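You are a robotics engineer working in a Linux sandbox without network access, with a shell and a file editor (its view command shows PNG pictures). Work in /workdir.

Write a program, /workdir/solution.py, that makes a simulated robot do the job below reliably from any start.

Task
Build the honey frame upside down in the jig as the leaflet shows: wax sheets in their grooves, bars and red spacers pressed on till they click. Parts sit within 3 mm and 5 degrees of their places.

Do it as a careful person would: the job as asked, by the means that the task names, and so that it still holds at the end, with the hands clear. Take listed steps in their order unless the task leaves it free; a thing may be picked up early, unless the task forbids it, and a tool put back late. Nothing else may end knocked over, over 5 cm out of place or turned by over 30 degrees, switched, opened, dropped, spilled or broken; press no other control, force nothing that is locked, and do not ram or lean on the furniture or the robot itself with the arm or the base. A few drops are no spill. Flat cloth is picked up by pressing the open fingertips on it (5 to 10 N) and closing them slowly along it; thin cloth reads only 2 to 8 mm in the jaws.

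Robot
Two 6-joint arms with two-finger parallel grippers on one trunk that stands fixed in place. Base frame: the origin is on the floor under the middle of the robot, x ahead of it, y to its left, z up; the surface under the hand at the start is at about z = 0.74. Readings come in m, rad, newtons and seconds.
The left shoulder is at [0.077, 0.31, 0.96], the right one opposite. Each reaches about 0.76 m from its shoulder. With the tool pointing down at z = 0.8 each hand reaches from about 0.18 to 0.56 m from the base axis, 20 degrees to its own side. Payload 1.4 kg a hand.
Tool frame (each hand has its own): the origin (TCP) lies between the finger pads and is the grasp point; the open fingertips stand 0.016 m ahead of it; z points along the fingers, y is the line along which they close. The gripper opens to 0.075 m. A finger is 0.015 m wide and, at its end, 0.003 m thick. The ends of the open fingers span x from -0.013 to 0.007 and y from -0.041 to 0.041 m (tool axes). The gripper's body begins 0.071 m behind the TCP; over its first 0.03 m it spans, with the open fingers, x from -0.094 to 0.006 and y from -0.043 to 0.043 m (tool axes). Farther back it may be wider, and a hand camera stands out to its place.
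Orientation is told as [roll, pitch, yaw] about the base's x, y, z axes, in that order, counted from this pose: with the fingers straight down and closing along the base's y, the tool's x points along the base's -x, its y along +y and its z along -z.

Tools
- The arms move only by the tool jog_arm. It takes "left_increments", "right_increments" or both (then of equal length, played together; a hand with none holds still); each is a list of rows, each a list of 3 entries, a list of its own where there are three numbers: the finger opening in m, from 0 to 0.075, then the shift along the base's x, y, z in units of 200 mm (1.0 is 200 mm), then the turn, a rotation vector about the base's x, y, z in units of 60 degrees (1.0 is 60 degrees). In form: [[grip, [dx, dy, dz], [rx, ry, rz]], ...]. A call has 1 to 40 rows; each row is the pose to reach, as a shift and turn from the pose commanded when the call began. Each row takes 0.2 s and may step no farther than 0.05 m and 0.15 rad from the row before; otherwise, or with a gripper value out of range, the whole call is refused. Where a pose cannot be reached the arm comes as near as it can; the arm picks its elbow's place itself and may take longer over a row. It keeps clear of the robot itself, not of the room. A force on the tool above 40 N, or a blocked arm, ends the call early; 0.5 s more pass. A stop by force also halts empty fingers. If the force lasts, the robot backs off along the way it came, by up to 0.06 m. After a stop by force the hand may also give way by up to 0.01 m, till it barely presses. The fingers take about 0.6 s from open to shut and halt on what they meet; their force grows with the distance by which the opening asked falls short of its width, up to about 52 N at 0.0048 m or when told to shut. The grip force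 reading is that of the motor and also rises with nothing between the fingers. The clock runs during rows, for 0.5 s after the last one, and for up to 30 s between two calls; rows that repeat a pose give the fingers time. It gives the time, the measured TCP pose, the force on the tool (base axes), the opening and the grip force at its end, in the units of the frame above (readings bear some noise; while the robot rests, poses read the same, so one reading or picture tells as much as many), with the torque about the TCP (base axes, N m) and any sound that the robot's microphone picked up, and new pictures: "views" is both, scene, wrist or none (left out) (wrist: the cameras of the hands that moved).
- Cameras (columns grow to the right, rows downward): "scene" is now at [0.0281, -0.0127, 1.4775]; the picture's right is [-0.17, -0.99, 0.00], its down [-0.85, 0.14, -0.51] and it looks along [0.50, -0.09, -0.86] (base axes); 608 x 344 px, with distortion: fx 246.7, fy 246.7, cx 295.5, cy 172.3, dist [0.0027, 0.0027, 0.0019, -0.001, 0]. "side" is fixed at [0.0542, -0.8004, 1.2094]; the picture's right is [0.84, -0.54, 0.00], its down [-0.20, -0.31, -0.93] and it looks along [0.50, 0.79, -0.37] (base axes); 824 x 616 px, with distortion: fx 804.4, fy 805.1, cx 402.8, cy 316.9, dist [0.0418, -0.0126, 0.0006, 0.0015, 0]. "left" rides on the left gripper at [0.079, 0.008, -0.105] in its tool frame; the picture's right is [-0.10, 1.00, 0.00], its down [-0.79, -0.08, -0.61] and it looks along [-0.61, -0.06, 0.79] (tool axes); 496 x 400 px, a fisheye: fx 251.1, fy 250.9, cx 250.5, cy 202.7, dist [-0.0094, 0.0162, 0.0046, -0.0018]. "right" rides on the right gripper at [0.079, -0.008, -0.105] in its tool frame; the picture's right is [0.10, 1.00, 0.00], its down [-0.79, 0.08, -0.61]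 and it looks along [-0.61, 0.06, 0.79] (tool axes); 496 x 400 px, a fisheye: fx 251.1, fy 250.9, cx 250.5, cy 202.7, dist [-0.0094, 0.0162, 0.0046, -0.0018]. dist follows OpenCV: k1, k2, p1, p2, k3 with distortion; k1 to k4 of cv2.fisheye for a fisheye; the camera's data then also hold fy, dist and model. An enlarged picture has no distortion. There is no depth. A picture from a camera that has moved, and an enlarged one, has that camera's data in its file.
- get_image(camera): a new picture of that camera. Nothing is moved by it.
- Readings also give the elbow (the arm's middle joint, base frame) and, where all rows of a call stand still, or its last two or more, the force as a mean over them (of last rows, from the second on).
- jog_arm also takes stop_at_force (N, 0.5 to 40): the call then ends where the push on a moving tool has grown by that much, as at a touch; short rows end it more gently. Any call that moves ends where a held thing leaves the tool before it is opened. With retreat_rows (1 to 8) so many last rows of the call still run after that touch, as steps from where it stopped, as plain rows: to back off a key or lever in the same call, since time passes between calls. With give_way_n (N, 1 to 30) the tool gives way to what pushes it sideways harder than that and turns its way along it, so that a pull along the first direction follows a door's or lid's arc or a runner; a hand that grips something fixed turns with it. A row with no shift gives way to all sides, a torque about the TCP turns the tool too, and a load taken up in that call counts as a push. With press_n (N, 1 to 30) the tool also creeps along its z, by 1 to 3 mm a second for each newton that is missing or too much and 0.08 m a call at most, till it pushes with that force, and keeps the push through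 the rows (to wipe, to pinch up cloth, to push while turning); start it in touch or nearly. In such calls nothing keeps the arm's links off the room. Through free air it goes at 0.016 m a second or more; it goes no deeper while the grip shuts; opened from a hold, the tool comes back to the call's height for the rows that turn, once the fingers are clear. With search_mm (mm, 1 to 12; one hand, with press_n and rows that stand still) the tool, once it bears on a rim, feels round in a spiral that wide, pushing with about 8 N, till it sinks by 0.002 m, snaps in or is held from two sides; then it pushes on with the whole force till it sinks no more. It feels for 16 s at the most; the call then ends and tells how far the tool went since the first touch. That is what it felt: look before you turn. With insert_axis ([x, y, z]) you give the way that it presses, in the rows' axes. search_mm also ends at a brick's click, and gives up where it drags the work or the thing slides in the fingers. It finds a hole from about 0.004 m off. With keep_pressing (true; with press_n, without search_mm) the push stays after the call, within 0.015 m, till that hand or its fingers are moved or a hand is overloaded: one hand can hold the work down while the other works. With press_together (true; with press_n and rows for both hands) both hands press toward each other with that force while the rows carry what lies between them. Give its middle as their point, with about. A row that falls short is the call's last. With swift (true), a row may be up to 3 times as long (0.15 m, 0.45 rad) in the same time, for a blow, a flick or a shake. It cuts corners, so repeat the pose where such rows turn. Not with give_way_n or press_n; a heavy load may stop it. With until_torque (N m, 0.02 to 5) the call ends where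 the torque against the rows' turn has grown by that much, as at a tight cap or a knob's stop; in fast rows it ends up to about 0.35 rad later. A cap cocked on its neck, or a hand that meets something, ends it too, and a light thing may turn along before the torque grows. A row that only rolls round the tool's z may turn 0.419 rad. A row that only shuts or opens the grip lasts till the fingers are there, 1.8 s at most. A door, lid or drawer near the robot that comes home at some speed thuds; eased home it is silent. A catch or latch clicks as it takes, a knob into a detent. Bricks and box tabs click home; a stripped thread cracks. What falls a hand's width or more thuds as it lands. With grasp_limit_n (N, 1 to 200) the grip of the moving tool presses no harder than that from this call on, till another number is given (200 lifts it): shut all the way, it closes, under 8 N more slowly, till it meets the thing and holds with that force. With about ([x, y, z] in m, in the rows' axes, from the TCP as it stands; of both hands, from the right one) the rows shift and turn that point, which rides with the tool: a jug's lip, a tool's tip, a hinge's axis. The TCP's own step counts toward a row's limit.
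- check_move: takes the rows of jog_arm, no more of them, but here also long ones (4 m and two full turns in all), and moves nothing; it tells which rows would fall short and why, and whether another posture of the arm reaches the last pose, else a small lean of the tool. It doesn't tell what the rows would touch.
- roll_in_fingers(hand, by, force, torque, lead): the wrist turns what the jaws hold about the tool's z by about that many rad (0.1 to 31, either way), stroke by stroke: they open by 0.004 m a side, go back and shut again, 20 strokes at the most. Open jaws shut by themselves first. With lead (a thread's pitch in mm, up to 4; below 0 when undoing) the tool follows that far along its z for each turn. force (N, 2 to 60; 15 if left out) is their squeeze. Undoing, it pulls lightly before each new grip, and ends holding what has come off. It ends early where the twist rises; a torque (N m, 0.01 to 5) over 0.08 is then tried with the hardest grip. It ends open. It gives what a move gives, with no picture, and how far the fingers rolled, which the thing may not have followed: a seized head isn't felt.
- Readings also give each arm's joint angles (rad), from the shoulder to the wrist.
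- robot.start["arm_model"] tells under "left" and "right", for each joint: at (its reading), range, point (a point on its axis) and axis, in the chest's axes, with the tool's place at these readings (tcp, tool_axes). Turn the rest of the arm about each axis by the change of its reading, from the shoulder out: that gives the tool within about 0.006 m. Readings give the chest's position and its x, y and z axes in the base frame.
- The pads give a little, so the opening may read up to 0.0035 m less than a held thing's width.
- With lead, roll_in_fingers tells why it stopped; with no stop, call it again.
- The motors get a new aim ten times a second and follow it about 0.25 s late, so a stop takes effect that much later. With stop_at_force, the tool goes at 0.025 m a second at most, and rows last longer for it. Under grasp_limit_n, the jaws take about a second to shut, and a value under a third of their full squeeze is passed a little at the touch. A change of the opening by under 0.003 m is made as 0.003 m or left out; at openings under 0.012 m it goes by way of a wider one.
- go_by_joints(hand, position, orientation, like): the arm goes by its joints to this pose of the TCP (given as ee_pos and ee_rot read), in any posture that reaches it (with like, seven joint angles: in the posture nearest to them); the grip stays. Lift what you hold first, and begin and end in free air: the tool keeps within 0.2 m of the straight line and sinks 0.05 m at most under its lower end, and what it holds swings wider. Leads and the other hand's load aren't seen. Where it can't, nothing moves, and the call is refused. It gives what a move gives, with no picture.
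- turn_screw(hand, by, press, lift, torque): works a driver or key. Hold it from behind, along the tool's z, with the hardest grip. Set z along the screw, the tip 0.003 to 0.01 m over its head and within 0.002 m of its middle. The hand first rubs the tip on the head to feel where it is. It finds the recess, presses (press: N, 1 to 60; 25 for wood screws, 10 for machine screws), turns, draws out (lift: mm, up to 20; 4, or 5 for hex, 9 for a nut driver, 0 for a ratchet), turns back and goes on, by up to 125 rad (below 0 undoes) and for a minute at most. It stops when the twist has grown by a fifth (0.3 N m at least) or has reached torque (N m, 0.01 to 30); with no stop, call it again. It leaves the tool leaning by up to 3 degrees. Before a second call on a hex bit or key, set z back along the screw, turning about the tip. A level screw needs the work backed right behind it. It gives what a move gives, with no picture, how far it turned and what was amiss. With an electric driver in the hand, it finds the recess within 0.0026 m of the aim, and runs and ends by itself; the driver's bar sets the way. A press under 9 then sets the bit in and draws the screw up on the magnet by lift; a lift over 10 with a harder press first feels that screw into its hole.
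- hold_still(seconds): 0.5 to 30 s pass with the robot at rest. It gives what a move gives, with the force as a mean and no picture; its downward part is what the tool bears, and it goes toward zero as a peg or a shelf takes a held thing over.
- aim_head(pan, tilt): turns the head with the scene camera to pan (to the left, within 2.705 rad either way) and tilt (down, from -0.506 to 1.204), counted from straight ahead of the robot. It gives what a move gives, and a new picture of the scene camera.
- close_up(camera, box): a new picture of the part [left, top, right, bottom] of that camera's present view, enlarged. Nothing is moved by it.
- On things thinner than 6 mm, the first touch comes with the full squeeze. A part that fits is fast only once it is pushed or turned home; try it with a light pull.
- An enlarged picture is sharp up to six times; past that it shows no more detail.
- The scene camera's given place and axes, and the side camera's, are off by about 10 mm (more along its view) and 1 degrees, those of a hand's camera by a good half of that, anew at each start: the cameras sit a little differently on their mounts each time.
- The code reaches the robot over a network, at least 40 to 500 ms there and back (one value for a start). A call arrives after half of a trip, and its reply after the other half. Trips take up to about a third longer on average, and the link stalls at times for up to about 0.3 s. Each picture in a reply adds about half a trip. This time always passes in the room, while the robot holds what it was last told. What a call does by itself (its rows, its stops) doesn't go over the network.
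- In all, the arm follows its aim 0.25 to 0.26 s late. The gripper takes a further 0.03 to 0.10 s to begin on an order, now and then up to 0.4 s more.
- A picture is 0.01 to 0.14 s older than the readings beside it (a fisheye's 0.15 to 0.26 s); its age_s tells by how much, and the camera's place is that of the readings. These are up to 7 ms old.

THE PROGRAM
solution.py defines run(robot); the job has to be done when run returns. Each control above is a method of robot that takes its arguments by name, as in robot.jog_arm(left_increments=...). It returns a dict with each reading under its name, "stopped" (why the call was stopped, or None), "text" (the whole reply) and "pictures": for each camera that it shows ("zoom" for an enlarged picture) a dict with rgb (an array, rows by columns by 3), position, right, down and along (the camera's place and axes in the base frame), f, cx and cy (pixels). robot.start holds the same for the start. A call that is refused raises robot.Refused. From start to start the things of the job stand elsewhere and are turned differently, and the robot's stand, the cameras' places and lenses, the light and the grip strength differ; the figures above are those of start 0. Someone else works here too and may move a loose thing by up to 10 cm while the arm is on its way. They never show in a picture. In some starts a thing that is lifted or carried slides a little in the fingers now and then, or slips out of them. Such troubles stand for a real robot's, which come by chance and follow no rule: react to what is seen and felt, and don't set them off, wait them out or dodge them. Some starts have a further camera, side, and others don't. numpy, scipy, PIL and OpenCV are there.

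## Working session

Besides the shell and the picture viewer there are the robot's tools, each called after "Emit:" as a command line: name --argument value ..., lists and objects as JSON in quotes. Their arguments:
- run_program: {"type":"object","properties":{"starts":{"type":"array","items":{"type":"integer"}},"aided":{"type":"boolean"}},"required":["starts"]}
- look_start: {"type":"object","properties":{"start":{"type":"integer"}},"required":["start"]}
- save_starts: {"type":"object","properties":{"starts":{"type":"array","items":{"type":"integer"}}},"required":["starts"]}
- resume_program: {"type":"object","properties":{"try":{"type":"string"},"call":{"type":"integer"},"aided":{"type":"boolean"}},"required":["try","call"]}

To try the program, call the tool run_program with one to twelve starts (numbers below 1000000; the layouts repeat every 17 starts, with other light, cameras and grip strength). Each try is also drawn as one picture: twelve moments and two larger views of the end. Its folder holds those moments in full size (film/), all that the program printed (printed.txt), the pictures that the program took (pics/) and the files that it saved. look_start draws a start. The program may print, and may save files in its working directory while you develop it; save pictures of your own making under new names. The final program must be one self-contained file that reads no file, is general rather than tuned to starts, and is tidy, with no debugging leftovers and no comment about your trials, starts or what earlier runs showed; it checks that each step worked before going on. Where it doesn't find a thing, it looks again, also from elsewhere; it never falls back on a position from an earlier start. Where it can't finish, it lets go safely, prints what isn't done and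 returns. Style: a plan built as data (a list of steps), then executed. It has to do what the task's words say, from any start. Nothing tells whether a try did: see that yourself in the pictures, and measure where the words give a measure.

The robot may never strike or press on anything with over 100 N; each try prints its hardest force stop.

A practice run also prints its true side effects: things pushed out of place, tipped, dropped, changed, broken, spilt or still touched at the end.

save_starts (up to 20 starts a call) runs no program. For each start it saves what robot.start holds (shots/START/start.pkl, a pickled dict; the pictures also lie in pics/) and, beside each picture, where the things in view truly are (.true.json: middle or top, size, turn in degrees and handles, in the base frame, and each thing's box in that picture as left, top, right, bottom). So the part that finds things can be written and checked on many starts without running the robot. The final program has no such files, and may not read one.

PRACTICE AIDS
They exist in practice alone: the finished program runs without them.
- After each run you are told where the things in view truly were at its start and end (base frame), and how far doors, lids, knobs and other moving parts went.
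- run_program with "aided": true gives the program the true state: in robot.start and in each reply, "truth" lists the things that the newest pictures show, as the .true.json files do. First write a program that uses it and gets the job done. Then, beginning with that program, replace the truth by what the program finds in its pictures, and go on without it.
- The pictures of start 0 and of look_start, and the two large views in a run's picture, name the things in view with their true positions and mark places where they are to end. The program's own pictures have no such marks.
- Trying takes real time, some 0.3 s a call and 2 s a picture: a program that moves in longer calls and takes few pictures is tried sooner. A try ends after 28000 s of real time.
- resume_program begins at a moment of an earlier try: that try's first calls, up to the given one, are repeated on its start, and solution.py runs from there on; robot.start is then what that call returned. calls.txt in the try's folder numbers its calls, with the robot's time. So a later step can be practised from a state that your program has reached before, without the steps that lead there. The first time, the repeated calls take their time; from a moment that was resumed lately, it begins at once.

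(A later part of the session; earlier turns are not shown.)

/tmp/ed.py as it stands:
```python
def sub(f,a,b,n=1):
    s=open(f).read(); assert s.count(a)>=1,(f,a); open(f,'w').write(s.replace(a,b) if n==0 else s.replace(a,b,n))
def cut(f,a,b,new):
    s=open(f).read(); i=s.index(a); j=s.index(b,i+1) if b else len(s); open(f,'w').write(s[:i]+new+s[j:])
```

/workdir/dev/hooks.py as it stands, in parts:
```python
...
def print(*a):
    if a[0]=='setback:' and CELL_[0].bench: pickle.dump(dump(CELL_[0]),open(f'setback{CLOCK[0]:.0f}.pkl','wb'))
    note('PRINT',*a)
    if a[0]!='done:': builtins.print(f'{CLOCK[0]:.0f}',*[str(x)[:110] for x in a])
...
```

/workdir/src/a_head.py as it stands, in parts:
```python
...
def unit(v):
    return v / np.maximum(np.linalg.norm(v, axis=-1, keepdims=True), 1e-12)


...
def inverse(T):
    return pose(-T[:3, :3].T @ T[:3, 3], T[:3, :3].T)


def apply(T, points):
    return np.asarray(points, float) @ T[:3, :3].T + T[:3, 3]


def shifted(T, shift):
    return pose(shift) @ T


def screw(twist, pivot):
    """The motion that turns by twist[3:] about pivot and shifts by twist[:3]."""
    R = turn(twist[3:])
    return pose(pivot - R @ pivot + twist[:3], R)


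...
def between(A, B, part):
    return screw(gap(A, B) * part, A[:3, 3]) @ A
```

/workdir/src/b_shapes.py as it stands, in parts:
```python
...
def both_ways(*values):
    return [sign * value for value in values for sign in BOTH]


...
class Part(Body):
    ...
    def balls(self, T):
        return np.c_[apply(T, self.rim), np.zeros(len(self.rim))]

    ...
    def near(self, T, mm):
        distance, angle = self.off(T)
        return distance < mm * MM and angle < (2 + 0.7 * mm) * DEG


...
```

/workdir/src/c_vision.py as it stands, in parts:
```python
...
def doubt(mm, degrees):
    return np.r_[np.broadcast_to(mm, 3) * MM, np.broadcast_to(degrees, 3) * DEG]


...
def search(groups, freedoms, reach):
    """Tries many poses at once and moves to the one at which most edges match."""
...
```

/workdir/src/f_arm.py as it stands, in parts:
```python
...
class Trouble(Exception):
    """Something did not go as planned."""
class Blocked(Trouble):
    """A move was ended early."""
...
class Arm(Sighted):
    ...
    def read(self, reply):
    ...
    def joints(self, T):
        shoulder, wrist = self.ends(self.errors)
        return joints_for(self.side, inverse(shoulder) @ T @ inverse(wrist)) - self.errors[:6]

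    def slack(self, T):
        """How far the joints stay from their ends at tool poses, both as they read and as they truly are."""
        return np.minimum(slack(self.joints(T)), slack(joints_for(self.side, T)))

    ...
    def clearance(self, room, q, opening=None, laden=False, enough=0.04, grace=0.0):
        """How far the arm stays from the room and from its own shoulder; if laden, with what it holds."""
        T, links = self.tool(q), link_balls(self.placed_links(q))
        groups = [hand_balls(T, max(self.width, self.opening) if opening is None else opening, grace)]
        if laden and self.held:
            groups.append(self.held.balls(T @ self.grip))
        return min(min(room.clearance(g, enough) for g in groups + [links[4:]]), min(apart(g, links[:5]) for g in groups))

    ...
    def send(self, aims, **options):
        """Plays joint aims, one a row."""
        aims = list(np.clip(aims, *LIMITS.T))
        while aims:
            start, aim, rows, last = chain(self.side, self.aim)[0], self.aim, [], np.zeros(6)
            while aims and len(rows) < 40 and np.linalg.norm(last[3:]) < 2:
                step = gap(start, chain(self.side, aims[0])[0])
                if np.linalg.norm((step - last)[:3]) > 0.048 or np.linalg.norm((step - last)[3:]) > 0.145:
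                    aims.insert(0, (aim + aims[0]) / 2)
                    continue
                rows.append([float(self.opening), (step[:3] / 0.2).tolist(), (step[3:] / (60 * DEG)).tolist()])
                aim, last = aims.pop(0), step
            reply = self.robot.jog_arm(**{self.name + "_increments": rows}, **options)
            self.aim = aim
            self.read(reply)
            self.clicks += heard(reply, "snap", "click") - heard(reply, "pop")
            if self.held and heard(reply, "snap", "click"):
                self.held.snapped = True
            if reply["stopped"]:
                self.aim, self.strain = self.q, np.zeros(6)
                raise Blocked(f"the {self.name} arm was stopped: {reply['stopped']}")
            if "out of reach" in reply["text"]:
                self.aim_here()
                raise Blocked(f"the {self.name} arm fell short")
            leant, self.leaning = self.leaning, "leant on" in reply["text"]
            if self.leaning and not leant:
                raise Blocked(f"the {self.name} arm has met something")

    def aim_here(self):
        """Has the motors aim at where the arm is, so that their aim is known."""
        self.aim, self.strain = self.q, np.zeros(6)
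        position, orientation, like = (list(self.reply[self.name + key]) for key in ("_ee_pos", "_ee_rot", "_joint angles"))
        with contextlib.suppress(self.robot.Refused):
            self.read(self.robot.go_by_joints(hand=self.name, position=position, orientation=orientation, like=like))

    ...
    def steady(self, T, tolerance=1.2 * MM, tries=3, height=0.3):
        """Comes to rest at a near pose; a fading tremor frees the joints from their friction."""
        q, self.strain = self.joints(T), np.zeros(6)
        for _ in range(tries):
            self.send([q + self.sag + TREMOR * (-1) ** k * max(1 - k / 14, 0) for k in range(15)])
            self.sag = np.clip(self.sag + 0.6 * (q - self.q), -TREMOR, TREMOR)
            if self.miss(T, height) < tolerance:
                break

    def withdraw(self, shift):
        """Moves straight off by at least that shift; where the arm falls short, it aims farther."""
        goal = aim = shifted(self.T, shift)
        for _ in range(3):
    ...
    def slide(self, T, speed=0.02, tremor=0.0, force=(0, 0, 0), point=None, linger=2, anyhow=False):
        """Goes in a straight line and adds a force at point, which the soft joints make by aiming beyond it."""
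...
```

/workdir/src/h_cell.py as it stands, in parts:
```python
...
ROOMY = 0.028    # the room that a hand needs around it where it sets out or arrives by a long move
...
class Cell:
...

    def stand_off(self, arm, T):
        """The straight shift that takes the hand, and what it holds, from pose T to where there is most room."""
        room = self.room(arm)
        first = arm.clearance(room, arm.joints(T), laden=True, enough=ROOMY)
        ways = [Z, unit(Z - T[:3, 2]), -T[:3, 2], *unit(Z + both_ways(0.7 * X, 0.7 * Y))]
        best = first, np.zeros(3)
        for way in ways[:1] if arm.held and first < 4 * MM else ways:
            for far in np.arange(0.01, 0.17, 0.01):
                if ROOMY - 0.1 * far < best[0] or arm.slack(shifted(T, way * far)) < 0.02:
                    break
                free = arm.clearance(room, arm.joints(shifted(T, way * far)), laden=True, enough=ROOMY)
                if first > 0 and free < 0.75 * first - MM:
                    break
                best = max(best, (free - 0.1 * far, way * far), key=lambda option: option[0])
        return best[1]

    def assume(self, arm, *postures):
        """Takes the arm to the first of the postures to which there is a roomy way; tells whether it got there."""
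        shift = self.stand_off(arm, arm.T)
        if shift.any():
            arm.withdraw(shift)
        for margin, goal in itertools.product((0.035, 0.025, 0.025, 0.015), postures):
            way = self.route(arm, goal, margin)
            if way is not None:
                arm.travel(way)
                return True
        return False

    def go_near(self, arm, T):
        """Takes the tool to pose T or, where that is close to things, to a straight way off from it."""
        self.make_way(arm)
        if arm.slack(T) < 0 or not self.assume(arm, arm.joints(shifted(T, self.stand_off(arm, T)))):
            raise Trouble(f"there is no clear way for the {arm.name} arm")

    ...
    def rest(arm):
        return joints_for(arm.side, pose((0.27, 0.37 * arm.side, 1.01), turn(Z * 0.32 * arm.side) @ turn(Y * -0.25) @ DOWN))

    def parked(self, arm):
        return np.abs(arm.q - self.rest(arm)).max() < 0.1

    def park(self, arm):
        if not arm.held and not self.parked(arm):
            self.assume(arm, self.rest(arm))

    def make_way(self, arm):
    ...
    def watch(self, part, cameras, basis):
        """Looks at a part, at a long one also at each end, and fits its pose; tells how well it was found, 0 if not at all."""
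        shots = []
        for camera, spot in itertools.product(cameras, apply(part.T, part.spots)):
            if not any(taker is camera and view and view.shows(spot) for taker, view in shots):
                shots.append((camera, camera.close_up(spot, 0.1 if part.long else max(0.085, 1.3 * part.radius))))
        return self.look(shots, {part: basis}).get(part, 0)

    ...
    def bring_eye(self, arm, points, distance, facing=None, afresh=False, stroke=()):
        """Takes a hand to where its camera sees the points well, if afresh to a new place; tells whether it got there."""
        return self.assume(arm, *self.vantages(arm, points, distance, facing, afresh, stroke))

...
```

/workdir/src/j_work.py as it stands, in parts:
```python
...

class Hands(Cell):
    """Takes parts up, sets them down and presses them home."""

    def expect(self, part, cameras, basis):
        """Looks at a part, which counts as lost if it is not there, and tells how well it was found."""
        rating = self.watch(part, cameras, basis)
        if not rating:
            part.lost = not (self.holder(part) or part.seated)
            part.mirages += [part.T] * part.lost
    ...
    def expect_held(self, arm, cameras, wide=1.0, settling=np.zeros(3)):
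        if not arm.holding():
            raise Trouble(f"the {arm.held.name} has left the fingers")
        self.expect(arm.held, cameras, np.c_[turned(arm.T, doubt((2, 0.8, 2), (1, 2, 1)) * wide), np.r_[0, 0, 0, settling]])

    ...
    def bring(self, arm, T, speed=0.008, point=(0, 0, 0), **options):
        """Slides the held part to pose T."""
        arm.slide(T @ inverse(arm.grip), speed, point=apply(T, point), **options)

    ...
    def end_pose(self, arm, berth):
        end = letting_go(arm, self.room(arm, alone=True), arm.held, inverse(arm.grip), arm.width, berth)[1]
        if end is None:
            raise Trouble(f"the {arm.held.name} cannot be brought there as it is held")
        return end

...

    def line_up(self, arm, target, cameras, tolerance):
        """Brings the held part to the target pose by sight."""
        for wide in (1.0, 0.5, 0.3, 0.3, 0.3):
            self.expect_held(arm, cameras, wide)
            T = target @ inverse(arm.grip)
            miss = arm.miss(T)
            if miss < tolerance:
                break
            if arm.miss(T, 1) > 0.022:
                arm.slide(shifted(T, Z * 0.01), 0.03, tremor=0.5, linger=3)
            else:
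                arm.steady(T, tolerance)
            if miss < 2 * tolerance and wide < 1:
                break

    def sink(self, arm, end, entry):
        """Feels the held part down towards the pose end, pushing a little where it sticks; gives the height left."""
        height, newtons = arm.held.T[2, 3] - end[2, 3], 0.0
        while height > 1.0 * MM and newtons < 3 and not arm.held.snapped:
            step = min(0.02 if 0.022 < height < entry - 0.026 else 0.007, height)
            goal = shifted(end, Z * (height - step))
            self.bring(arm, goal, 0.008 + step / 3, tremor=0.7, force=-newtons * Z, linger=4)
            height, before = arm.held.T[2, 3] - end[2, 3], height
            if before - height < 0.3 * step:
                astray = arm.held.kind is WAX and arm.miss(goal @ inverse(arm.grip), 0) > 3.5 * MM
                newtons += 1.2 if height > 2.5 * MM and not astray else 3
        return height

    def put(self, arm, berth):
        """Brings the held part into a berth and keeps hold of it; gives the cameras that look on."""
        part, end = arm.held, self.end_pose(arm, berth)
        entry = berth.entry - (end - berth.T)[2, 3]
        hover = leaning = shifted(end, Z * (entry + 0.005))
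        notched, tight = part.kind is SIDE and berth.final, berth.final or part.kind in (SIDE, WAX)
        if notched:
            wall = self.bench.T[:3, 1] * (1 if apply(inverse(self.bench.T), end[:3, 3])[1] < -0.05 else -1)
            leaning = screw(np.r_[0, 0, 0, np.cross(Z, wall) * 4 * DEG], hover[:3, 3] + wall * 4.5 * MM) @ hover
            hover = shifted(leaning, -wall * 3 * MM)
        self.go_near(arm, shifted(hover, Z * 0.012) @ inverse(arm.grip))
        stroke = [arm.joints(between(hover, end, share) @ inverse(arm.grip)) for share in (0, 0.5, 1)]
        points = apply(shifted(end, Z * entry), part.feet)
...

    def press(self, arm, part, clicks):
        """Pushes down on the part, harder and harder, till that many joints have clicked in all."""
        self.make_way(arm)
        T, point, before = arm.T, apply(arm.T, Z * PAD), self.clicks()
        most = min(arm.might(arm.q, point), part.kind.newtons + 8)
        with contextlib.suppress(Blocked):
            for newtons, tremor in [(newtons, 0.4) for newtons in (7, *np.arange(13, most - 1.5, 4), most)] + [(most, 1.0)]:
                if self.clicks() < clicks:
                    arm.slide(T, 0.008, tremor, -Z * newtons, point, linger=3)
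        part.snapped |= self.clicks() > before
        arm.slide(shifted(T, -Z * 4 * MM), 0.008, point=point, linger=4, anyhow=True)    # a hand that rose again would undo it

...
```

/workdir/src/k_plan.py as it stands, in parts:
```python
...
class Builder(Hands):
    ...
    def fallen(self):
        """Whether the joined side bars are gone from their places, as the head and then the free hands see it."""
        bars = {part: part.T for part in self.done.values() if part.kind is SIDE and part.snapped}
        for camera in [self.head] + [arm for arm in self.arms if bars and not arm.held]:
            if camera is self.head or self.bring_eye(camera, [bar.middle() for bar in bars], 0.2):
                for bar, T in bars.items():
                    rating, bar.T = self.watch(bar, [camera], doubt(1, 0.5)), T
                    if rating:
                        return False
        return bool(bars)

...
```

```bash
cd /workdir; cat src/c_vision.py src/g_find.py
```

```text
# ---------------------------------------------------------------- seeing

class View:
    """One picture with the pose of its camera."""

    def __init__(self, picture, T=None):
        self.rgb = np.asarray(picture["rgb"])[..., :3]
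        self.smooth = cv2.GaussianBlur(self.rgb.astype(np.float32), (0, 0), 0.8)
        self.size = vec(self.rgb.shape[1], self.rgb.shape[0])
        self.f = vec(picture["f"], picture.get("fy", picture["f"]))
        self.centre = vec(picture["cx"], picture["cy"]) - 0.5
        self.fisheye = picture.get("model") == "fisheye"
        self.dist = np.r_[np.asarray(picture.get("dist", ()), float), np.zeros(5)][:5]
        axes = np.array([picture[k] for k in ("right", "down", "along")], float).T
        self.told = pose(picture["position"], Rotation.from_matrix(axes).as_matrix())
        self.T = self.told.copy() if T is None else T.copy()

    def project(self, points):
        """Pixels of points in space, and whether each lies in the picture."""
        p = (np.atleast_2d(points) - self.T[:3, 3]) @ self.T[:3, :3]
        k = self.dist
        if self.fisheye:
            r = np.maximum(np.hypot(p[:, 0], p[:, 1]), 1e-9)
            angle = np.arctan2(r, p[:, 2])
            a = np.minimum(angle, 1.3) ** 2
            q = p[:, :2] * (angle * (1 + a * (k[0] + a * (k[1] + a * (k[2] + a * k[3])))) / r)[:, None]
            ok = angle < 1.0
        else:
            q = p[:, :2] / np.maximum(p[:, 2:], 1e-3)
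            ok = (p[:, 2] > 1e-3) & (np.abs(q).max(1) < 2.5)
            x, y = np.clip(q, -3, 3).T
            a = x * x + y * y
            q = q * (1 + a * (k[0] + a * (k[1] + a * k[4])))[:, None] + np.c_[
                2 * k[2] * x * y + k[3] * (a + 2 * x * x), k[2] * (a + 2 * y * y) + 2 * k[3] * x * y]
        uv = q * self.f + self.centre
        return uv, ok & (uv > 3).all(1) & (uv < self.size - 4).all(1)

    def shows(self, point):
        return np.abs(self.project(point)[0] / self.size - 0.5).max() < 0.44

    def rays(self, uv):
        """Directions in space of pixels."""
        q = ((np.atleast_2d(uv) - self.centre) / self.f).reshape(-1, 1, 2)
        if self.fisheye:
            q = cv2.fisheye.undistortPoints(q, np.eye(3), self.dist[:4])
        elif self.dist.any():
            q = cv2.undistortPoints(q, np.eye(3), self.dist)
        return unit(np.c_[q.reshape(-1, 2), np.ones(len(q))]) @ self.T[:3, :3].T

    def on_level(self, uv, z):
        """Where the rays of pixels meet the level plane at height z."""
        d = self.rays(uv)
        return self.T[:3, 3] + d * ((z - self.T[2, 3]) / np.minimum(d[:, 2], -1e-3))[:, None]

    def colours(self, uv):
        flat = uv.reshape(len(uv), -1, 2).astype(np.float32)
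        found = cv2.remap(self.smooth, flat, None, cv2.INTER_LINEAR, borderMode=cv2.BORDER_REPLICATE)
        return found.reshape(*uv.shape[:-1], 3)


def tint(rgb):
    """Log brightness and two log colour ratios; their steps do not depend on the light."""
    r, g, b = np.moveaxis(np.log(np.asarray(rgb, np.float32) + 4), -1, 0)
    return np.stack([(r + g + b) / 3, 1.8 * (r - g), 1.2 * (g - b)], -1)


MATERIALS, TINTS = list(LOOKS), np.array(list(LOOKS.values()))
UNKNOWN, MASK = MATERIALS.index("unknown"), MATERIALS.index("mask")


def cast(origin, rays, bodies):
    """Distance, material and surface normal at the first hit of each ray."""
    far = np.where(rays[:, 2] < -1e-3, (TABLE_Z - origin[2]) / np.minimum(rays[:, 2], -1e-3), 9.0)
    ground = origin + rays * far[:, None]
    bare = (far < 9) & (ground[:, 0] > 0.2) & (ground[:, 0] < 0.70) & (np.abs(ground[:, 1]) < 0.65)
    material = np.where(bare, MATERIALS.index("table"), UNKNOWN)
    normal = np.tile(Z, (len(rays), 1))
    for body in bodies:
        R = body.T[:3, :3]
        o, local = (origin - body.T[:3, 3]) @ R, rays @ R
        for piece in body.pieces:
            towards = piece.middle - o
            near = np.flatnonzero(towards @ towards - np.maximum(local @ towards, 0) ** 2 < piece.radius ** 2)
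            if not len(near):
                continue
            slope = local[near] @ piece.planes[:, :3].T
            t = -(piece.planes[:, :3] @ o + piece.planes[:, 3]) / np.where(slope == 0, 1e-12, slope)
            entries = np.where(slope < 0, t, -9)
            enter, leave = entries.max(1), np.where(slope >= 0, t, 9).min(1)
            hit = (enter < leave) & (enter > 0) & (enter < far[near])
            k = near[hit]
            far[k], material[k] = enter[hit], MATERIALS.index(piece.material)
            normal[k] = piece.planes[entries[hit].argmax(1), :3] @ R.T
    return far, material, normal


class Edges:
    """Points on the visible edges of a body in a view, with the picture's steps across each."""

    def __init__(self, view, body, bodies, spacing=5.0):
        self.view, self.body = view, body
        eye = view.T[:3, 3]
        a, b = apply(body.T, body.ends[:, 0]), apply(body.T, body.ends[:, 1])
        span = np.linalg.norm(np.cross(b - a, unit(a + b - 2 * eye)), axis=1)
        pixels = span * view.f[0] / np.maximum(np.linalg.norm((a + b) / 2 - eye, axis=1), 0.1)
        counts = np.where(pixels < 5, 0, np.clip(np.sqrt(pixels * 30) / spacing, 1, 40)).astype(int)
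        self.edge = np.repeat(np.arange(len(a)), counts)
        part = (np.arange(len(self.edge)) - np.repeat(np.cumsum(counts) - counts, counts) + 1) / (counts[self.edge] + 1)
        self.local = body.ends[self.edge, 0] + part[:, None] * np.diff(body.ends, axis=1)[self.edge, 0]
        points = apply(body.T, self.local)
        self.uv, inside = view.project(points)
        along = unit(view.project(points + unit(b - a)[self.edge] * 1e-4)[0] - self.uv)
        self.across = np.c_[-along[:, 1], along[:, 0]]
        self.keep(inside & (points[:, 2] > TABLE_Z + 1.5 * MM) & (np.linalg.norm(points - eye, axis=1) > 0.045))
        self.expected = np.zeros((len(self.uv), 3))
        if len(self.uv):
            self.foresee(bodies)

    def keep(self, which):
        for name in ("edge", "local", "uv", "across", "expected"):
            if hasattr(self, name):
                setattr(self, name, getattr(self, name)[which])

    def foresee(self, bodies):
        """Keeps the points where two different surfaces meet and works out the step between them."""
        eye, n = self.view.T[:3, 3], len(self.uv)
        uv = np.concatenate([self.uv + k * self.across for k in (-2.2, -0.2, 0.2, 2.2)])
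        far, material, normal = cast(eye, self.view.rays(uv), bodies)
        far, material, normal = far.reshape(4, n), material.reshape(4, n), normal.reshape(4, n, 3)
        distance = np.linalg.norm(apply(self.body.T, self.local) - eye, axis=1)
        seen = np.abs(far[1:3].min(0) - distance) < 1.0 * MM + distance / self.view.f[0]
        shade = TINTS[material]
        shade[..., 0] += 0.45 * (np.maximum(normal[..., 2], -0.3) - 1)
        same = material[1:] == material[:-1]
        flat = same & ((normal[1:] * normal[:-1]).sum(-1) > 0.97)
        alone = np.where(same[1], flat[0] & flat[2], same[0] & same[2])
        self.expected = shade[2] - shade[1]
        for palm in (body for body in bodies if body.name == "palm" and isinstance(self.body, Part)):
            inside = apply(inverse(palm.T) @ self.body.T, self.local)
            self.expected[((inside > SHADE[0]) & (inside < SHADE[1])).all(1)] = np.nan
        self.keep(seen & ~flat[1] & alone & (material != MASK).all(0))

    def measure(self, reach):
        """Finds the steps within reach pixels of each point and rates how well they suit it."""
        t = np.arange(-reach - 3, reach + 4, dtype=float)
        line = self.uv[:, None] + t[None, :, None] * self.across[:, None]
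        along = np.c_[self.across[:, 1], -self.across[:, 0]][:, None]
        colour = sum(self.view.colours(line + k * along) for k in (-1.5, 0, 1.5)) / 3
        steep = np.linalg.norm(colour[:, 2:] - colour[:, :-2], axis=2)
        before, here, after = steep[:, 1:-3], steep[:, 2:-2], steep[:, 3:-1]
        tints = tint(colour)
        step = tints[:, 5:-1] - tints[:, 1:-5]
        strength = np.linalg.norm(step, axis=2)
        size = np.linalg.norm(self.expected, axis=1)[:, None]
        vague = ~(size > 0.12)
        agree = (unit(step) * unit(np.nan_to_num(self.expected))[:, None]).sum(2)
        quality = np.where(vague, 0.35 * np.minimum(strength / 0.2, 1) ** 2,
                           np.clip((agree - 0.3) / 0.5, 0, 1) * np.minimum(strength / np.where(vague, 1, 0.4 * size), 1) ** 2)
        framed = ((line > 2) & (line < self.view.size - 3)).all(2)[:, 3:-3]
        quality *= (here >= before) & (here > after) & (here > 3) & framed
        offset = t[3:-3] + 0.5 * (after - before) / np.maximum(2 * here - before - after, 1e-6)
        best = np.argsort(-quality, axis=1)[:, :3 + reach // 6]
        self.quality, self.offset = (np.take_along_axis(v, best, 1) for v in (quality, offset))
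        self.worth = np.where(vague[:, 0], 0.35, 1.0)
        self.share = 1 / np.sqrt(np.maximum(np.bincount(self.edge)[self.edge] / 3, 1))

    def slide(self):
        """How far each point has moved across its edge since it was measured."""
        return ((self.view.project(apply(self.body.T, self.local))[0] - self.uv) * self.across).sum(1)

    def slopes(self, freedoms):
        """Pixels across the edge for a unit of each freedom."""
        points = apply(self.body.T, self.local)
        uv = self.view.project(points)[0]
        g = np.stack([((self.view.project(points + e * 1e-5)[0] - uv) * self.across).sum(1) for e in np.eye(3)], 1) * 1e5
        return np.hstack([((self.body in f.movers) - (self.view in f.movers))
                          * np.c_[g, np.cross(points - f.pivot, g)] @ f.basis for f in freedoms])

    def matches(self, width):
        return self.quality * np.exp(-0.5 * ((self.slide()[:, None] - self.offset) / width) ** 2)


class Freedom:
    """A way in which views and bodies may be off together; basis holds one twist per unit of doubt."""

    def __init__(self, movers, pivot, *doubts):
        self.movers, self.pivot = list(movers), np.array(pivot, float)
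        axes, sizes, _ = np.linalg.svd(np.hstack([np.diag(d) if np.ndim(d) == 1 else d for d in doubts]), full_matrices=False)
        self.basis = (axes * sizes)[:, sizes > 1e-9]
        self.used = np.zeros(self.basis.shape[1])
        self.spread, self.motion = self.basis @ self.basis.T, np.eye(4)

    def move(self, step):
        motion = screw(self.basis @ step, self.pivot)
        self.used, self.motion = self.used + step, motion @ self.motion
        for mover in self.movers:
            mover.T = motion @ mover.T

    def undo(self):
        back, self.used, self.motion = inverse(self.motion), 0 * self.used, np.eye(4)
        for mover in self.movers:
            mover.T = back @ mover.T


def doubt(mm, degrees):
    return np.r_[np.broadcast_to(mm, 3) * MM, np.broadcast_to(degrees, 3) * DEG]


def turned(T, sizes):
    """A doubt that is given along the axes of T."""
    return np.kron(np.eye(2), T[:3, :3]) * sizes


def move_all(freedoms, step):
    for f, part in zip(freedoms, np.split(step, np.cumsum([len(f.used) for f in freedoms]))):
        f.move(part)


def search(groups, freedoms, reach):
    """Tries many poses at once and moves to the one at which most edges match."""
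    J = np.vstack([g.slopes(freedoms) for g in groups]).astype(np.float32)
    used = np.concatenate([f.used for f in freedoms])
    weight = np.concatenate([g.share for g in groups]).astype(np.float32)
    t = np.arange(-reach - 1, reach + 2)
    rows = np.arange(len(J)) * len(t)
    centres, spread = np.zeros((1, len(used))), np.eye(len(used))
    for width in (reach / 6, reach / 9, reach / 14, reach / 22, reach / 35, 1.0):
        width = max(width, 1.0)
        table = np.vstack([(g.quality[..., None] * np.exp(-0.5 * ((t - g.offset[..., None]) / width) ** 2)).max(1)
                           for g in groups]).astype(np.float32)
        table[:, [0, -1]] = 0
        trials = centres[DICE.integers(len(centres), size=2500)] + DICE.normal(size=(2500, len(used))) @ spread
        trials = np.vstack([centres, trials])
        at = np.clip(np.rint(trials.astype(np.float32) @ J.T).astype(np.int32) + reach + 1, 0, len(t) - 1)
        score = table.ravel()[at + rows] @ weight - 0.004 * weight.sum() * ((trials + used) ** 2).sum(1)
        centres = trials[np.argsort(-score)[:25]]
        stiffness = np.eye(len(used)) * 4 + J.T @ J / (len(J) * (0.45 * width) ** 2)
        spread = np.linalg.cholesky(np.linalg.inv(stiffness)).T
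    move_all(freedoms, centres[0])


def settle(groups, freedoms, widths):
    """Least squares on the nearest suitable steps."""
    for width in widths:
        H = np.eye(sum(len(f.used) for f in freedoms))
        pull = -np.concatenate([f.used for f in freedoms])
        for g in groups:
            J, match = g.slopes(freedoms), g.matches(width)
            match = match / (match.sum(1, keepdims=True) + 0.15)
            weight = g.share * g.worth / (0.6 * width) ** 2
            H += J.T @ (J * (weight * match.sum(1))[:, None])
            pull += J.T @ (weight * (match * (g.offset - g.slide()[:, None])).sum(1))
        move_all(freedoms, np.linalg.solve(H, pull))
    cover, k = np.linalg.inv(H), 0
    for f in freedoms:
        n = len(f.used)
        f.spread = f.basis @ cover[k:k + n, k:k + n] @ f.basis.T
        k += n


def edge_groups(views, targets, bodies, spacing=5.0):
    groups = (Edges(v, b, bodies, spacing) for v in views for b in targets)
    return [g for g in groups if len(g.uv)]


def fit(views, targets, bodies, freedoms, wide=True):
    """Moves the freedoms till the targets' edges lie on the pictures' edges; gives the matches."""
    if wide:
        groups = edge_groups(views, targets, bodies, 7.0)
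        if groups:
            swing = np.concatenate([np.linalg.norm(g.slopes(freedoms), axis=1) for g in groups])
            reach = int(np.clip(2.5 * np.percentile(swing, 85), 8, 110))
            for g in groups:
                g.measure(reach)
            search(groups, freedoms, reach)
            settle(groups, freedoms, (3.0, 2.0, 1.5) if reach > 25 else (1.5,))
    for widths in ((2.2, 1.6, 1.2), (1.2, 0.9, 0.8)):
        groups = edge_groups(views, targets, bodies)
        for g in groups:
            g.measure(7)
        settle(groups, freedoms, widths)
    return groups


def evidence(groups):
    """Roughly the log odds that the pictures show what is foreseen."""
    return sum(g.share @ (1.8 * g.matches(1.2).max(1) - 0.8 * g.worth) for g in groups)


def matched(groups):
    """The share of the foreseen edge points that were found."""
    return sum(g.matches(1.2).max(1).sum() for g in groups) / (sum(g.worth.sum() for g in groups) + 4)


def agreement(groups, body):
    """How well a body was found; the way in which it might most easily lie shifted counts most."""
    groups = [g for g in groups if g.body is body]
    if not groups:
        return 0.0
    found, worth = np.concatenate([g.matches(1.2).max(1) for g in groups]), np.concatenate([g.worth for g in groups])
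    shifts = [Freedom([body], body.T[:3, 3], axis) for axis in np.hsplit(turned(body.T, doubt(1, 0))[:, :3], 3)]
    facing = unit(np.vstack([g.slopes(shifts) for g in groups])) ** 2
    overall = matched(groups)
    return min(overall, ((found @ facing + 3 * overall) / (worth @ facing + 3)).min())


# ---------------------------------------------------------------- finding things on the table

CELL = 3 * MM
GRID = np.stack(np.meshgrid(np.arange(0.2, 0.9, CELL), np.arange(-0.66, 0.66, CELL), indexing="ij"), -1)


class Overhead:
    """What a view shows of the level plane at height z, leaving out what known bodies hide."""

    def __init__(self, view, z, bodies):
        points = np.dstack([GRID, np.full(GRID.shape[:2], z)]).reshape(-1, 3)
        uv, inside = view.project(points)
        rays = unit(points - view.T[:3, 3])
        bare = np.isin(cast(view.T[:3, 3], rays, bodies)[1], (MATERIALS.index("table"), UNKNOWN))
        self.seen = (inside & bare).reshape(GRID.shape[:2])
        self.tints = tint(view.colours(uv.reshape(GRID.shape)))
        usual = self.seen & (GRID[..., 0] < 0.7) & (np.abs(GRID[..., 1]) < 0.5)
        if usual.any():
            self.tints -= np.median(self.tints[usual], axis=0)

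    def likeness(self, material):
        off = (self.tints - LOOKS[material]) / (0.35, 0.12 + 0.2 * LOOKS[material][1], 0.13)
        return (np.exp(-0.5 * (off ** 2).sum(2)) * self.seen).astype(np.float32)

    def bare(self, points):
        """Whether nothing but table is seen under the points."""
        cells = tuple(np.clip(np.rint((points[:, :2] - GRID[0, 0]) / CELL).astype(int), 0, np.array(GRID.shape[:2]) - 1).T)
        return np.mean(self.seen[cells] & (self.likeness("table")[cells] < 0.1)) < 0.2

    def patches(self, material, width, length, yaws, count):
        """The likeliest places (x, y, yaw) of an oblong of that material, its length along y at yaw 0."""
        likeness = self.likeness(material)
        half = int((np.hypot(width, length) / 2 + 0.02) / CELL)
        a, b = np.mgrid[-half:half + 1, -half:half + 1] * CELL
        scores = []
        for yaw in yaws:
            out = np.maximum(np.abs(a * np.cos(yaw) + b * np.sin(yaw)) - width / 2,
                             np.abs(b * np.cos(yaw) - a * np.sin(yaw)) - length / 2)
            inner, rim = out < 0, (out > CELL) & (out < 4 * CELL)
            scores.append(cv2.filter2D(likeness, -1, (inner / inner.sum() - rim / rim.sum()).astype(np.float32),
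                                       borderType=cv2.BORDER_CONSTANT))
        best, yaw_at = np.max(scores, 0), np.asarray(yaws)[np.argmax(scores, 0)]
        found = []
        while len(found) < count and best.max() > 0.08:
            k = np.unravel_index(best.argmax(), best.shape)
            found.append((*GRID[k], yaw_at[k]))
            a, b = np.moveaxis(GRID - GRID[k], -1, 0)
            c, s = np.cos(yaw_at[k]), np.sin(yaw_at[k])
            best[(np.abs(a * c + b * s) < width) & (np.abs(b * c - a * s) < 0.6 * length + 0.01)] = 0
        return found

    def backdrop(self):
        """Slabs that lean back from the feet of whatever stands at the far side, such as the leaflet."""
        other = (self.seen & (self.likeness("table") < 0.25) & (GRID[..., 0] > 0.62)).astype(np.uint8)
        solid = cv2.morphologyEx(other, cv2.MORPH_OPEN, np.ones((17, 17), np.uint8))
        slabs = []
        for k in range(0, solid.shape[1] - 10, 10):
            rows = np.flatnonzero(solid[:, k:k + 10].any(1))
            if len(rows):
                slabs.append(Body("backdrop", [box((0, 100), (0, 30), (-50, 290), "unknown")],
                                  pose((*GRID[rows[0], k], TABLE_Z), turn(Y * 15 * DEG))))
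        return slabs
```

```bash
cd /workdir; cat > /tmp/t7.py <<'E'
import re,glob,sys,numpy as np
kind=sys.argv[1]; runs=sys.argv[2:]
half={'wax':84.5,'bottom':178,'spacer':18,'side':11,'top':216}[kind]
for d in sorted(sum((glob.glob(f'/workdir/runs/{r}_start*') for r in runs),[])):
    cur=None; seq=[]
    def flush(tag):
        global seq
        if seq and cur and cur[0]==kind: print(d.split('/')[-1].replace('_start','_'),f'{cur[1]:4.0f}',cur[2],' '.join(seq),tag)
        seq=[]
    for l in open(d+'/log.txt'):
        m=re.search(r'##### (\w+).* SEAT \[ ?\S+ +(\S+) .*\] ([lr])\S+ w\d+ (t\d+)',l)
        if m: flush('?'); cur=(m.group(1),float(m.group(2)),m.group(3)+m.group(4))
        elif '#####' in l: cur=None
        m=re.search(r'part \[([^\]]*)\] *(\[[^\]]*\])?',l)
        if m and cur:
            v=[float(x) for x in m.group(1).split()]
            R=__import__('cv2').Rodrigues(np.radians(v[3:]))[0]; yaw=np.arctan2(R[1,0],R[0,0]); yaw=(yaw+np.pi/2)%np.pi-np.pi/2
            f=[float(x) for x in m.group(2)[1:-1].split()] if m.group(2) else [0,0,0]
            seq.append((f'{v[0]:.0f},{v[1]-cur[1]:.0f},{v[2]:.0f}'+(f'~{abs(yaw)*half:.0f}' if abs(yaw)*half>1.5 else '')+('*'*int(round(-f[2]/1.2)))).replace('-0,','0,'))
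        elif 'put done' in l: flush('ok')
        elif re.search(r' v\d\d\d ',l): flush('FAIL')
E
for k in wax bottom spacer top; do echo $k; python3 /tmp/t7.py $k 032 | cut -c1-210; done; python3 /tmp/t7.py wax 028 | cut -c1-200 | head -30
```

```text
wax
032_35   87 rt60 1,0,157 -2,-2,143 -2,-1,134 0,-3,107 0,-2,83 0,-2,60 0,-2,39 1,-1,38 2,0,37* 0,1,36** ok
032_35  -87 rt55 0,-3,147 2,-2,144 3,2,140 3,3,137 2,1,133 16,-2,126 32,-1,124~2 -2,-4,159 FAIL
032_35  -87 rt55 0,-5,146 -1,-5,134 -1,-4,121 0,-5,92 -1,-4,64 -1,-5,44 -1,-3,43 0,-2,42* -1,0,41** -3,-11,156 FAIL
032_35  -87 rt55 0,0,152 4,-1,146 1,-3,139 3,-3,133 35,-2,128 -2,-4,162 FAIL
032_35  -87 rt55 -1,5,154 0,6,152 -1,-3,161 FAIL
032_35  -87 rt55 3,-3,145 0,-4,134 -2,-3,104 -2,-4,74 0,-3,46 0,-2,34 -2,0,29 ok
032_37   87 rt65 -1,-1,157 -2,-1,149 0,0,143 -1,0,134 -1,0,126 -1,0,104 -1,-1,81 -1,0,61 -1,0,40 0,0,33 ok
032_37  -87 rt50 -1,0,158 -1,0,148 -1,0,139 -1,0,131 0,1,110 0,0,88 0,1,68 -1,0,46 1,0,38 -1,1,32 ok
032_40   87 rt65 -2,0,155 -2,-1,146 -2,-1,136 -2,0,127 -1,-1,104 -1,-1,81 -1,0,59 0,0,51 -1,0,41 ok
032_40  -87 rt50 -1,0,159 0,0,151 0,-1,144 -1,-1,134 -1,0,126 -1,0,104 -1,0,82 0,1,61 -1,0,40 0,0,32 ok
032_43   87 rt65 -1,-1,159 -1,-1,149 -1,0,140 -1,0,131 1,-1,109 -1,-1,88 0,-1,66 -1,-1,44 -1,0,34 1,0,33 ok
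032_43  -87 rt50 2,1,160 -1,0,152 0,1,145 1,0,136 1,1,130 0,0,107 1,0,85 0,1,64 0,1,43 0,0,34 1,0,32 ok
032_44   87 rt55 -2,0,154 -2,-1,146 -2,-1,134 -1,0,127 -1,0,103 -2,-1,81 -2,-1,56 0,0,34 0,0,32 ok
032_44  -87 rt55 1,0,156 -1,1,148 0,1,142 1,0,136 -1,0,127 0,1,104 0,1,83 -1,1,60 -2,1,37 0,1,32 ok
bottom
032_35    0 rt45 0,-1,158 0,-2,157* 0,-1,148** ok
032_37    0 rt37 -2,-1,156 0,1,150 ok
032_40    0 rt18 0,0,153 2,1,151 ok
032_43    0 lt30 -1,0,155 0,0,150 ok
032_44    0 rt30 0,0,158 0,-1,150 ok
spacer
032_35  190 lt38 1,-6,42 0,-8,42* 0,-8,41** 1,-7,43 FAIL
032_35  190 lt38 0,-7,42 -1,-8,41* -1,-7,40** 0,-7,43 FAIL
032_35  190 lt38 -1,-7,41 -1,-7,41* -1,-7,40** 0,-6,43 FAIL
032_35  190 lt38 -2,-7,41 -3,-7,40* -3,-7,40** -3,-6,42 FAIL
032_35  190 lt38 2,-6,42 1,-7,41* 1,-8,41** 0,-7,43 FAIL
032_35  190 lt38 -175,-24,-1~6 ok
032_37  190 lt50 4,0,30 7,-2,30 8,-2,30* 8,-2,30** -1,1,38 FAIL
032_37  190 lt50 0,0,26 1,-1,21 ok
032_37 -190 rt35 1,0,26 1,-1,25 1,0,24* 1,0,24** ok
032_40  190 lt50 -1,0,28 1,0,22 1,0,22 ok
032_40 -190 rt35 1,1,25 1,0,23 1,0,22 ok
032_43  190 lt30 1,0,27 0,0,21 ok
032_43 -190 rt30 -1,0,27 0,-1,22 1,0,22 ok
032_44  190 lt25 1,0,28 0,0,21 ok
032_44 -190 rt35 1,-1,28 1,0,21 ok
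top
032_35    0 rt20 0,0,26 0,2,21 ok
032_37    0 lt40 0,2,25 1,1,21 ok
032_38    0 lt35 2,0,29 0,1,20 ok
032_40    0 lt38 0,0,28~2 0,-1,21 1,0,21 ok
032_43    0 rt20 0,0,30 -1,0,22 0,0,21 ok
032_44    0 rt5 0,-1,26 0,1,21 1,0,22 ok
028_34   87 rt65 1,2,161 -1,1,151 -1,0,143 0,0,134 0,0,126 0,0,104 -1,-1,82 0,0,60 0,-1,52 0,2,42 ok
028_34  -87 rt50 2,1,160 0,2,152 1,0,147 0,0,137 0,0,128 -1,0,102 0,0,79 0,-1,56 0,-1,33 -1,-1,31 ok
028_36   87 rt65 2,-1,157 -2,0,146 0,0,139 0,-1,128 0,0,104 -1,0,80 -2,0,58 0,-1,49 1,1,40 ok
028_36  -87 rt50 1,0,156 0,0,148 0,-1,144 0,0,138 0,0,132 0,0,111 -2,0,89 0,2,67 0,0,46 0,-1,38 0,0,32 ok
028_37   87 rt65 2,0,155 -1,0,147 -1,-1,138 0,0,129 0,-1,104 0,1,82 0,-2,58 -1,0,50 0,-1,40 ok
028_37  -87 rt50 -3,0,154 0,0,146 2,0,139 1,0,133 0,0,112 0,-1,89 1,1,67 1,0,46 1,0,38 0,-1,31 ok
028_38   87 rt60 2,0,161 1,0,152 0,1,146 2,0,136 0,0,128 0,0,104 1,0,82 0,0,60 0,0,38 1,0,32 ok
028_38  -87 rt50 3,-2,158 -2,-2,150 0,0,142 1,0,138 1,0,130 0,1,110 -1,-1,88 -1,1,66 0,0,45 -1,0,38 -1,1,32 ok
028_39   87 lt65 0,0,158 -1,0,151 0,0,144 -1,1,136 -1,0,129 0,2,108 -2,1,86 -1,-1,65 -2,0,44 -1,-1,42 ok
028_39  -87 rt50 0,0,159 2,-1,147 -1,0,138 -2,0,130 1,0,107 -1,0,83 0,-1,59 -1,0,36 -1,0,31 ok
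028_40   87 rt65 0,-1,158 1,0,151 0,0,143 0,-1,134 0,1,127 -2,-2,103 0,0,80 0,0,58 0,0,36 1,0,32 ok
028_40  -87 rt50 0,-1,159 1,1,152 2,0,147 -1,1,136 1,-1,129 0,0,106 0,0,85 0,1,64 0,0,41 0,1,33 ok
028_41   87 rt60 0,-1,154 -2,-1,144 0,1,138 0,-2,131 0,0,110 -2,-2,87 -2,-2,67 -2,-1,45 0,1,35 0,0,32 ok
028_41  -87 rt50 0,0,159 -3,-2,150 1,0,146 -1,-1,137 -1,0,127 0,-1,103 -2,-2,79 -1,0,57 -2,-1,36 -2,-1,32 ok
028_42   87 rt60 0,-2,162 -2,-3,151* 0,-1,147* 2,1,145* 4,3,144* 4,2,174 FAIL
028_42   87 rt60 0,0,160 2,2,154 3,0,150 2,-1,143 -1,1,132 -1,0,112 -1,-1,87 -1,-2,66 -1,-1,44 0,1,34 0,2,32 ok
028_42  -87 rt50 1,1,159 0,0,150 0,0,140 1,-1,130 -2,-1,104 0,-1,80 -2,0,59 -1,0,37 0,0,32 ok
028_43   87 rt60 0,0,156 -2,1,147 1,0,139 1,0,131 1,0,110 0,0,88 -1,0,65 1,0,43 0,1,35 -1,0,32 ok
028_43  -87 rt45 -1,-1,157 -1,0,149 0,-1,140 0,1,134 1,-1,111 0,1,90 1,0,67 -1,0,45 0,0,35 0,0,32 ok
028_45   87 rt55 1,0,153 0,0,144 -2,-1,132 -1,-1,107 -2,0,84 0,0,62 -1,-1,39 1,1,32 ok
028_45  -87 rt20 1,1,159 1,0,152 0,0,146 -1,0,139 0,0,132 0,0,110 0,0,86 0,0,65 0,-1,43 -1,0,36 0,0,33 ok
```

```bash
cd /workdir; cp -r src /tmp/src_bak_1810; grep -h "off . goal" runs/032_start{37,40,43,44}/log.txt | awk '{$1="";print}' | sed 's/ \+/ /g' | awk '{print}' | grep -E "1[0-9][0-9]\.|[6-9][0-9]\." | head -20
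cat > /tmp/e1.py <<'E'
exec(open('/tmp/ed.py').read())
f='/workdir/src/f_arm.py'
sub(f,'''            if reply["stopped"]:
                self.aim, self.strain = self.q, np.zeros(6)
                raise Blocked(f"the {self.name} arm was stopped: {reply['stopped']}")
            if "out of reach" in reply["text"]:
                self.aim_here()
                raise Blocked(f"the {self.name} arm fell short")
''','''            if reply["stopped"] or "out of reach" in reply["text"]:
                self.aim_here()
                raise Blocked(f"the {self.name} arm was stopped: {reply['stopped'] or 'out of reach'}")
''')
sub(f,'''        self.aim, self.strain = self.q, np.zeros(6)
        position,''','''        self.aim, self.strain, self.sag = self.q, np.zeros(6), np.zeros(6)
        position,''')
sub(f,'''            if self.miss(T, height) < tolerance:
                break

''','''            if self.miss(T, height) < tolerance:
                break
        if self.miss(T, height) > tolerance + 2.5 * MM:
            self.aim_here()

''')
f='/workdir/src/h_cell.py'
cut(f,'    def stand_off(','    def assume(','''    def stand_off(self, arm, T):
        """The straight shift that takes the hand, and what it holds, from pose T to where there is most room."""
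        room = self.room(arm)
        first = arm.clearance(room, arm.joints(T), laden=True, enough=ROOMY)
        ways = [Z, unit(Z - T[:3, 2]), -T[:3, 2], *unit(Z + both_ways(0.7 * X, 0.7 * Y, 3 * X, 3 * Y))]
        best = first, np.zeros(3)
        for way in ways[:1] if arm.held and room.clearance(arm.held.balls(T @ arm.grip)) < 1.5 * MM else ways:
            toll = 0.0
            for far in np.arange(0.01, 0.17, 0.01):
                if ROOMY - toll < best[0] or arm.slack(shifted(T, way * far)) < 0.02:
                    break
                free = arm.clearance(room, arm.joints(shifted(T, way * far)), laden=True, enough=ROOMY)
                if first > 0 and free < 0.75 * first - MM:
                    break
                toll += MM + 0.1 * np.clip(0.012 - free, 0, 0.008)
                best = max(best, (free - toll, way * far), key=lambda option: option[0])
        return best[1]

''')
sub(f,'''        if not arm.held and not self.parked(arm):
            self.assume(arm, self.rest(arm))
''','''        if not arm.held and not self.parked(arm) and self.assume(arm, self.rest(arm)):
            arm.aim_here()
''')
f='/workdir/src/j_work.py'
cut(f,'    def line_up(','    def press(','''    def line_up(self, arm, target, cameras, tolerance):
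        """Brings the held part to the target pose by sight; tells whether it got there."""
        for wide in (1.0, 0.5, 0.3, 0.3, 0.3):
            self.expect_held(arm, cameras, wide)
            T = target @ inverse(arm.grip)
            miss = arm.miss(T)
            if miss < tolerance:
                break
            if arm.miss(T, 1) > 0.022:
                arm.slide(shifted(T, Z * 0.01), 0.03, tremor=0.5, linger=3)
            else:
                arm.steady(T, tolerance)
            if max(miss, arm.miss(T)) < 2 * tolerance and wide < 1:
                break
        return arm.miss(T) < tolerance + 1.5 * MM

    def notch(self, arm, hover, end, wall):
        """Sets a side bar's leaning foot on its notch, slides it to the notch's wall and rights it; tells whether it caught."""
        for T, force, tremor in ((shifted(hover, -Z * 7 * MM), -1.1 * Z, 0.7),
                                 (shifted(hover, (4 * wall - 8 * Z) * MM), 0.5 * wall - 1.2 * Z, 0.5),
                                 (shifted(end, Z * 9 * MM), 0.3 * wall - 0.6 * Z, 0.7)):
            self.bring(arm, T, tremor=tremor, force=force, linger=4)
            if (arm.held.T - end)[:3, 3] @ wall > 4 * MM or abs((arm.held.T - end)[:3, 3] @ end[:3, 0]) > SWERVE:
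                return False
        return True

    def sink(self, arm, end, entry):
        """Feels the held part down towards the pose end, pushing a little where it sticks; gives the height left.

        It goes no farther once the part swerves, since that would drag along what is under it.
        """
        height = lowest = arm.held.T[2, 3] - end[2, 3]
        newtons = 0.0
        while height > MM and newtons < 3 and not arm.held.snapped:
            step = min(0.002 if newtons else 0.02 if 0.022 < height < entry - 0.026 else 0.005, height)
            self.bring(arm, shifted(end, Z * (height - step)), 0.008 + step / 3, tremor=0.7, force=-newtons * Z, linger=4)
            *swerve, height = (arm.held.T - end)[:3, 3]
            if np.hypot(*swerve) > SWERVE:
                break
            newtons = 0.0 if lowest - height > max(0.3 * step, MM) else newtons + (1.2 if height > 2.5 * MM else 3)
            lowest = min(lowest, height)
        return height

    def put(self, arm, berth):
        """Brings the held part into a berth and keeps hold of it; gives the cameras that look on."""
        part, end = arm.held, self.end_pose(arm, berth)
        entry = berth.entry - (end - berth.T)[2, 3]
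        hover = shifted(end, Z * (entry + 0.005))
        notched, tight = part.kind is SIDE and berth.final, berth.final or part.kind in (SIDE, WAX)
        wall = self.bench.T[:3, 1] * (1 if apply(inverse(self.bench.T), end[:3, 3])[1] < -0.05 else -1)
        if notched:
            hover = screw(np.r_[-wall * 4 * MM, np.cross(Z, wall) * 5 * DEG], hover[:3, 3] + wall * 4.5 * MM) @ hover
        self.go_near(arm, shifted(hover, Z * 0.012) @ inverse(arm.grip))
        stroke = [arm.joints(between(hover, end, share) @ inverse(arm.grip)) for share in (0, 0.5, 1)]
        points = apply(shifted(end, Z * entry), part.feet)
        if part.long:    # the other hand looks at the half on its own side
            points = np.vstack([points[(points - points.mean(0))[:, 1] * arm.side < 0], points.mean(0)])
        cameras, other = [arm, self.head], self.other(arm)
        for attempt, aside in enumerate(np.outer((0, 0, 0, 1.5, -1.5), end[:3, 0] * MM)):
            above, below = shifted(hover, aside), shifted(end, aside)
            if tight and attempt % 2 == 0 and self.bring_eye(other, points, 0.13, arm.T[:3, 1], attempt > 0, stroke):
                cameras = [other, arm, self.head]
            if self.line_up(arm, above, cameras, (part.kind.play if tight else 4) * MM):
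                caught = not notched or self.notch(arm, above, below, wall)
                if caught and self.sink(arm, below, entry) < (4 if tight else 12) * MM or part.snapped:
                    return cameras
                arm.withdraw(Z * max(above[2, 3] - part.T[2, 3] + 0.004, 0.004))
        raise Trouble(f"the {part.name} does not go in")

''')
sub(f,'''class Hands(Cell):''','''SWERVE = 4.2 * MM    # how far a part may stray sideways as it goes in


class Hands(Cell):''')
f='/workdir/src/k_plan.py'
sub(f,'''                    rating, bar.T = self.watch(bar, [camera], doubt(1, 0.5)), T
                    if rating:
                        return False
''','''                    standing, bar.T = self.watch(bar, [camera], doubt(1, 0.5)) > 0.25 and bar.near(T, 4), T
                    if standing:
                        return False
''')
E
python3 /tmp/e1.py; python3 -c "exec(open('dev/lib.py').read())"; grep -n "aim_here" runs/032_start3*/log.txt | head -8; grep -n -A3 "aim_here" runs/032_start37/log.txt | head -12 | cut -c1-250
```

```text
 off l goal [0. 0. 140.] 2 27
 off r goal [0. 0. 140.] 2 27
 off l goal [0. 0. 140.] 2 27
 off r goal [0. 0. 140.] 2 27
 off l goal [0. 0. 140.] 2 27
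 off r goal [0. 0. 140.] 2 27
 off l goal [0. 0. 140.] 2 27
 off r goal [0. 0. 140.] 2 27
runs/032_start35/log.txt:2:   0.8 aim_here l [0. 1. -1. 0. 0. -0.]
runs/032_start35/log.txt:3:   1.7 aim_here r [-0. 0. -0. 0. 0. 0.]
runs/032_start37/log.txt:2:   0.9 aim_here l [-1. 1. -1. 0. 0. 1.]
runs/032_start37/log.txt:3:   1.8 aim_here r [-0. -0. 1. -0. 0. 0.]
runs/032_start38/log.txt:2:   0.8 aim_here l [-0. 0. 0. -0. 0. 0.]
runs/032_start38/log.txt:3:   1.6 aim_here r [0. 0. 0. 0. 0. 0.]
2:   0.9 aim_here l [-1. 1. -1. 0. 0. 1.]
3:   1.8 aim_here r [-0. -0. 1. -0. 0. 0.]
4-   7.0   travel r 1 [-0.32 -0.25 0.34 -0.34 0. 0. ] [1. -10. 3. -2. -5. 1.] w75.0 F[2.4 0.6 1.3]
5-  10.0   travel l 1 [0.36 0.21 0.06 -0.12 0.01 -0.06] [-0. 5. 5. -4. 2. 4.] w75.0 F[-2.7 0. -1. ]
6-  11.3   jaws l 75 w75.0 F[-3. -0.2 -1.3] 0.0
```

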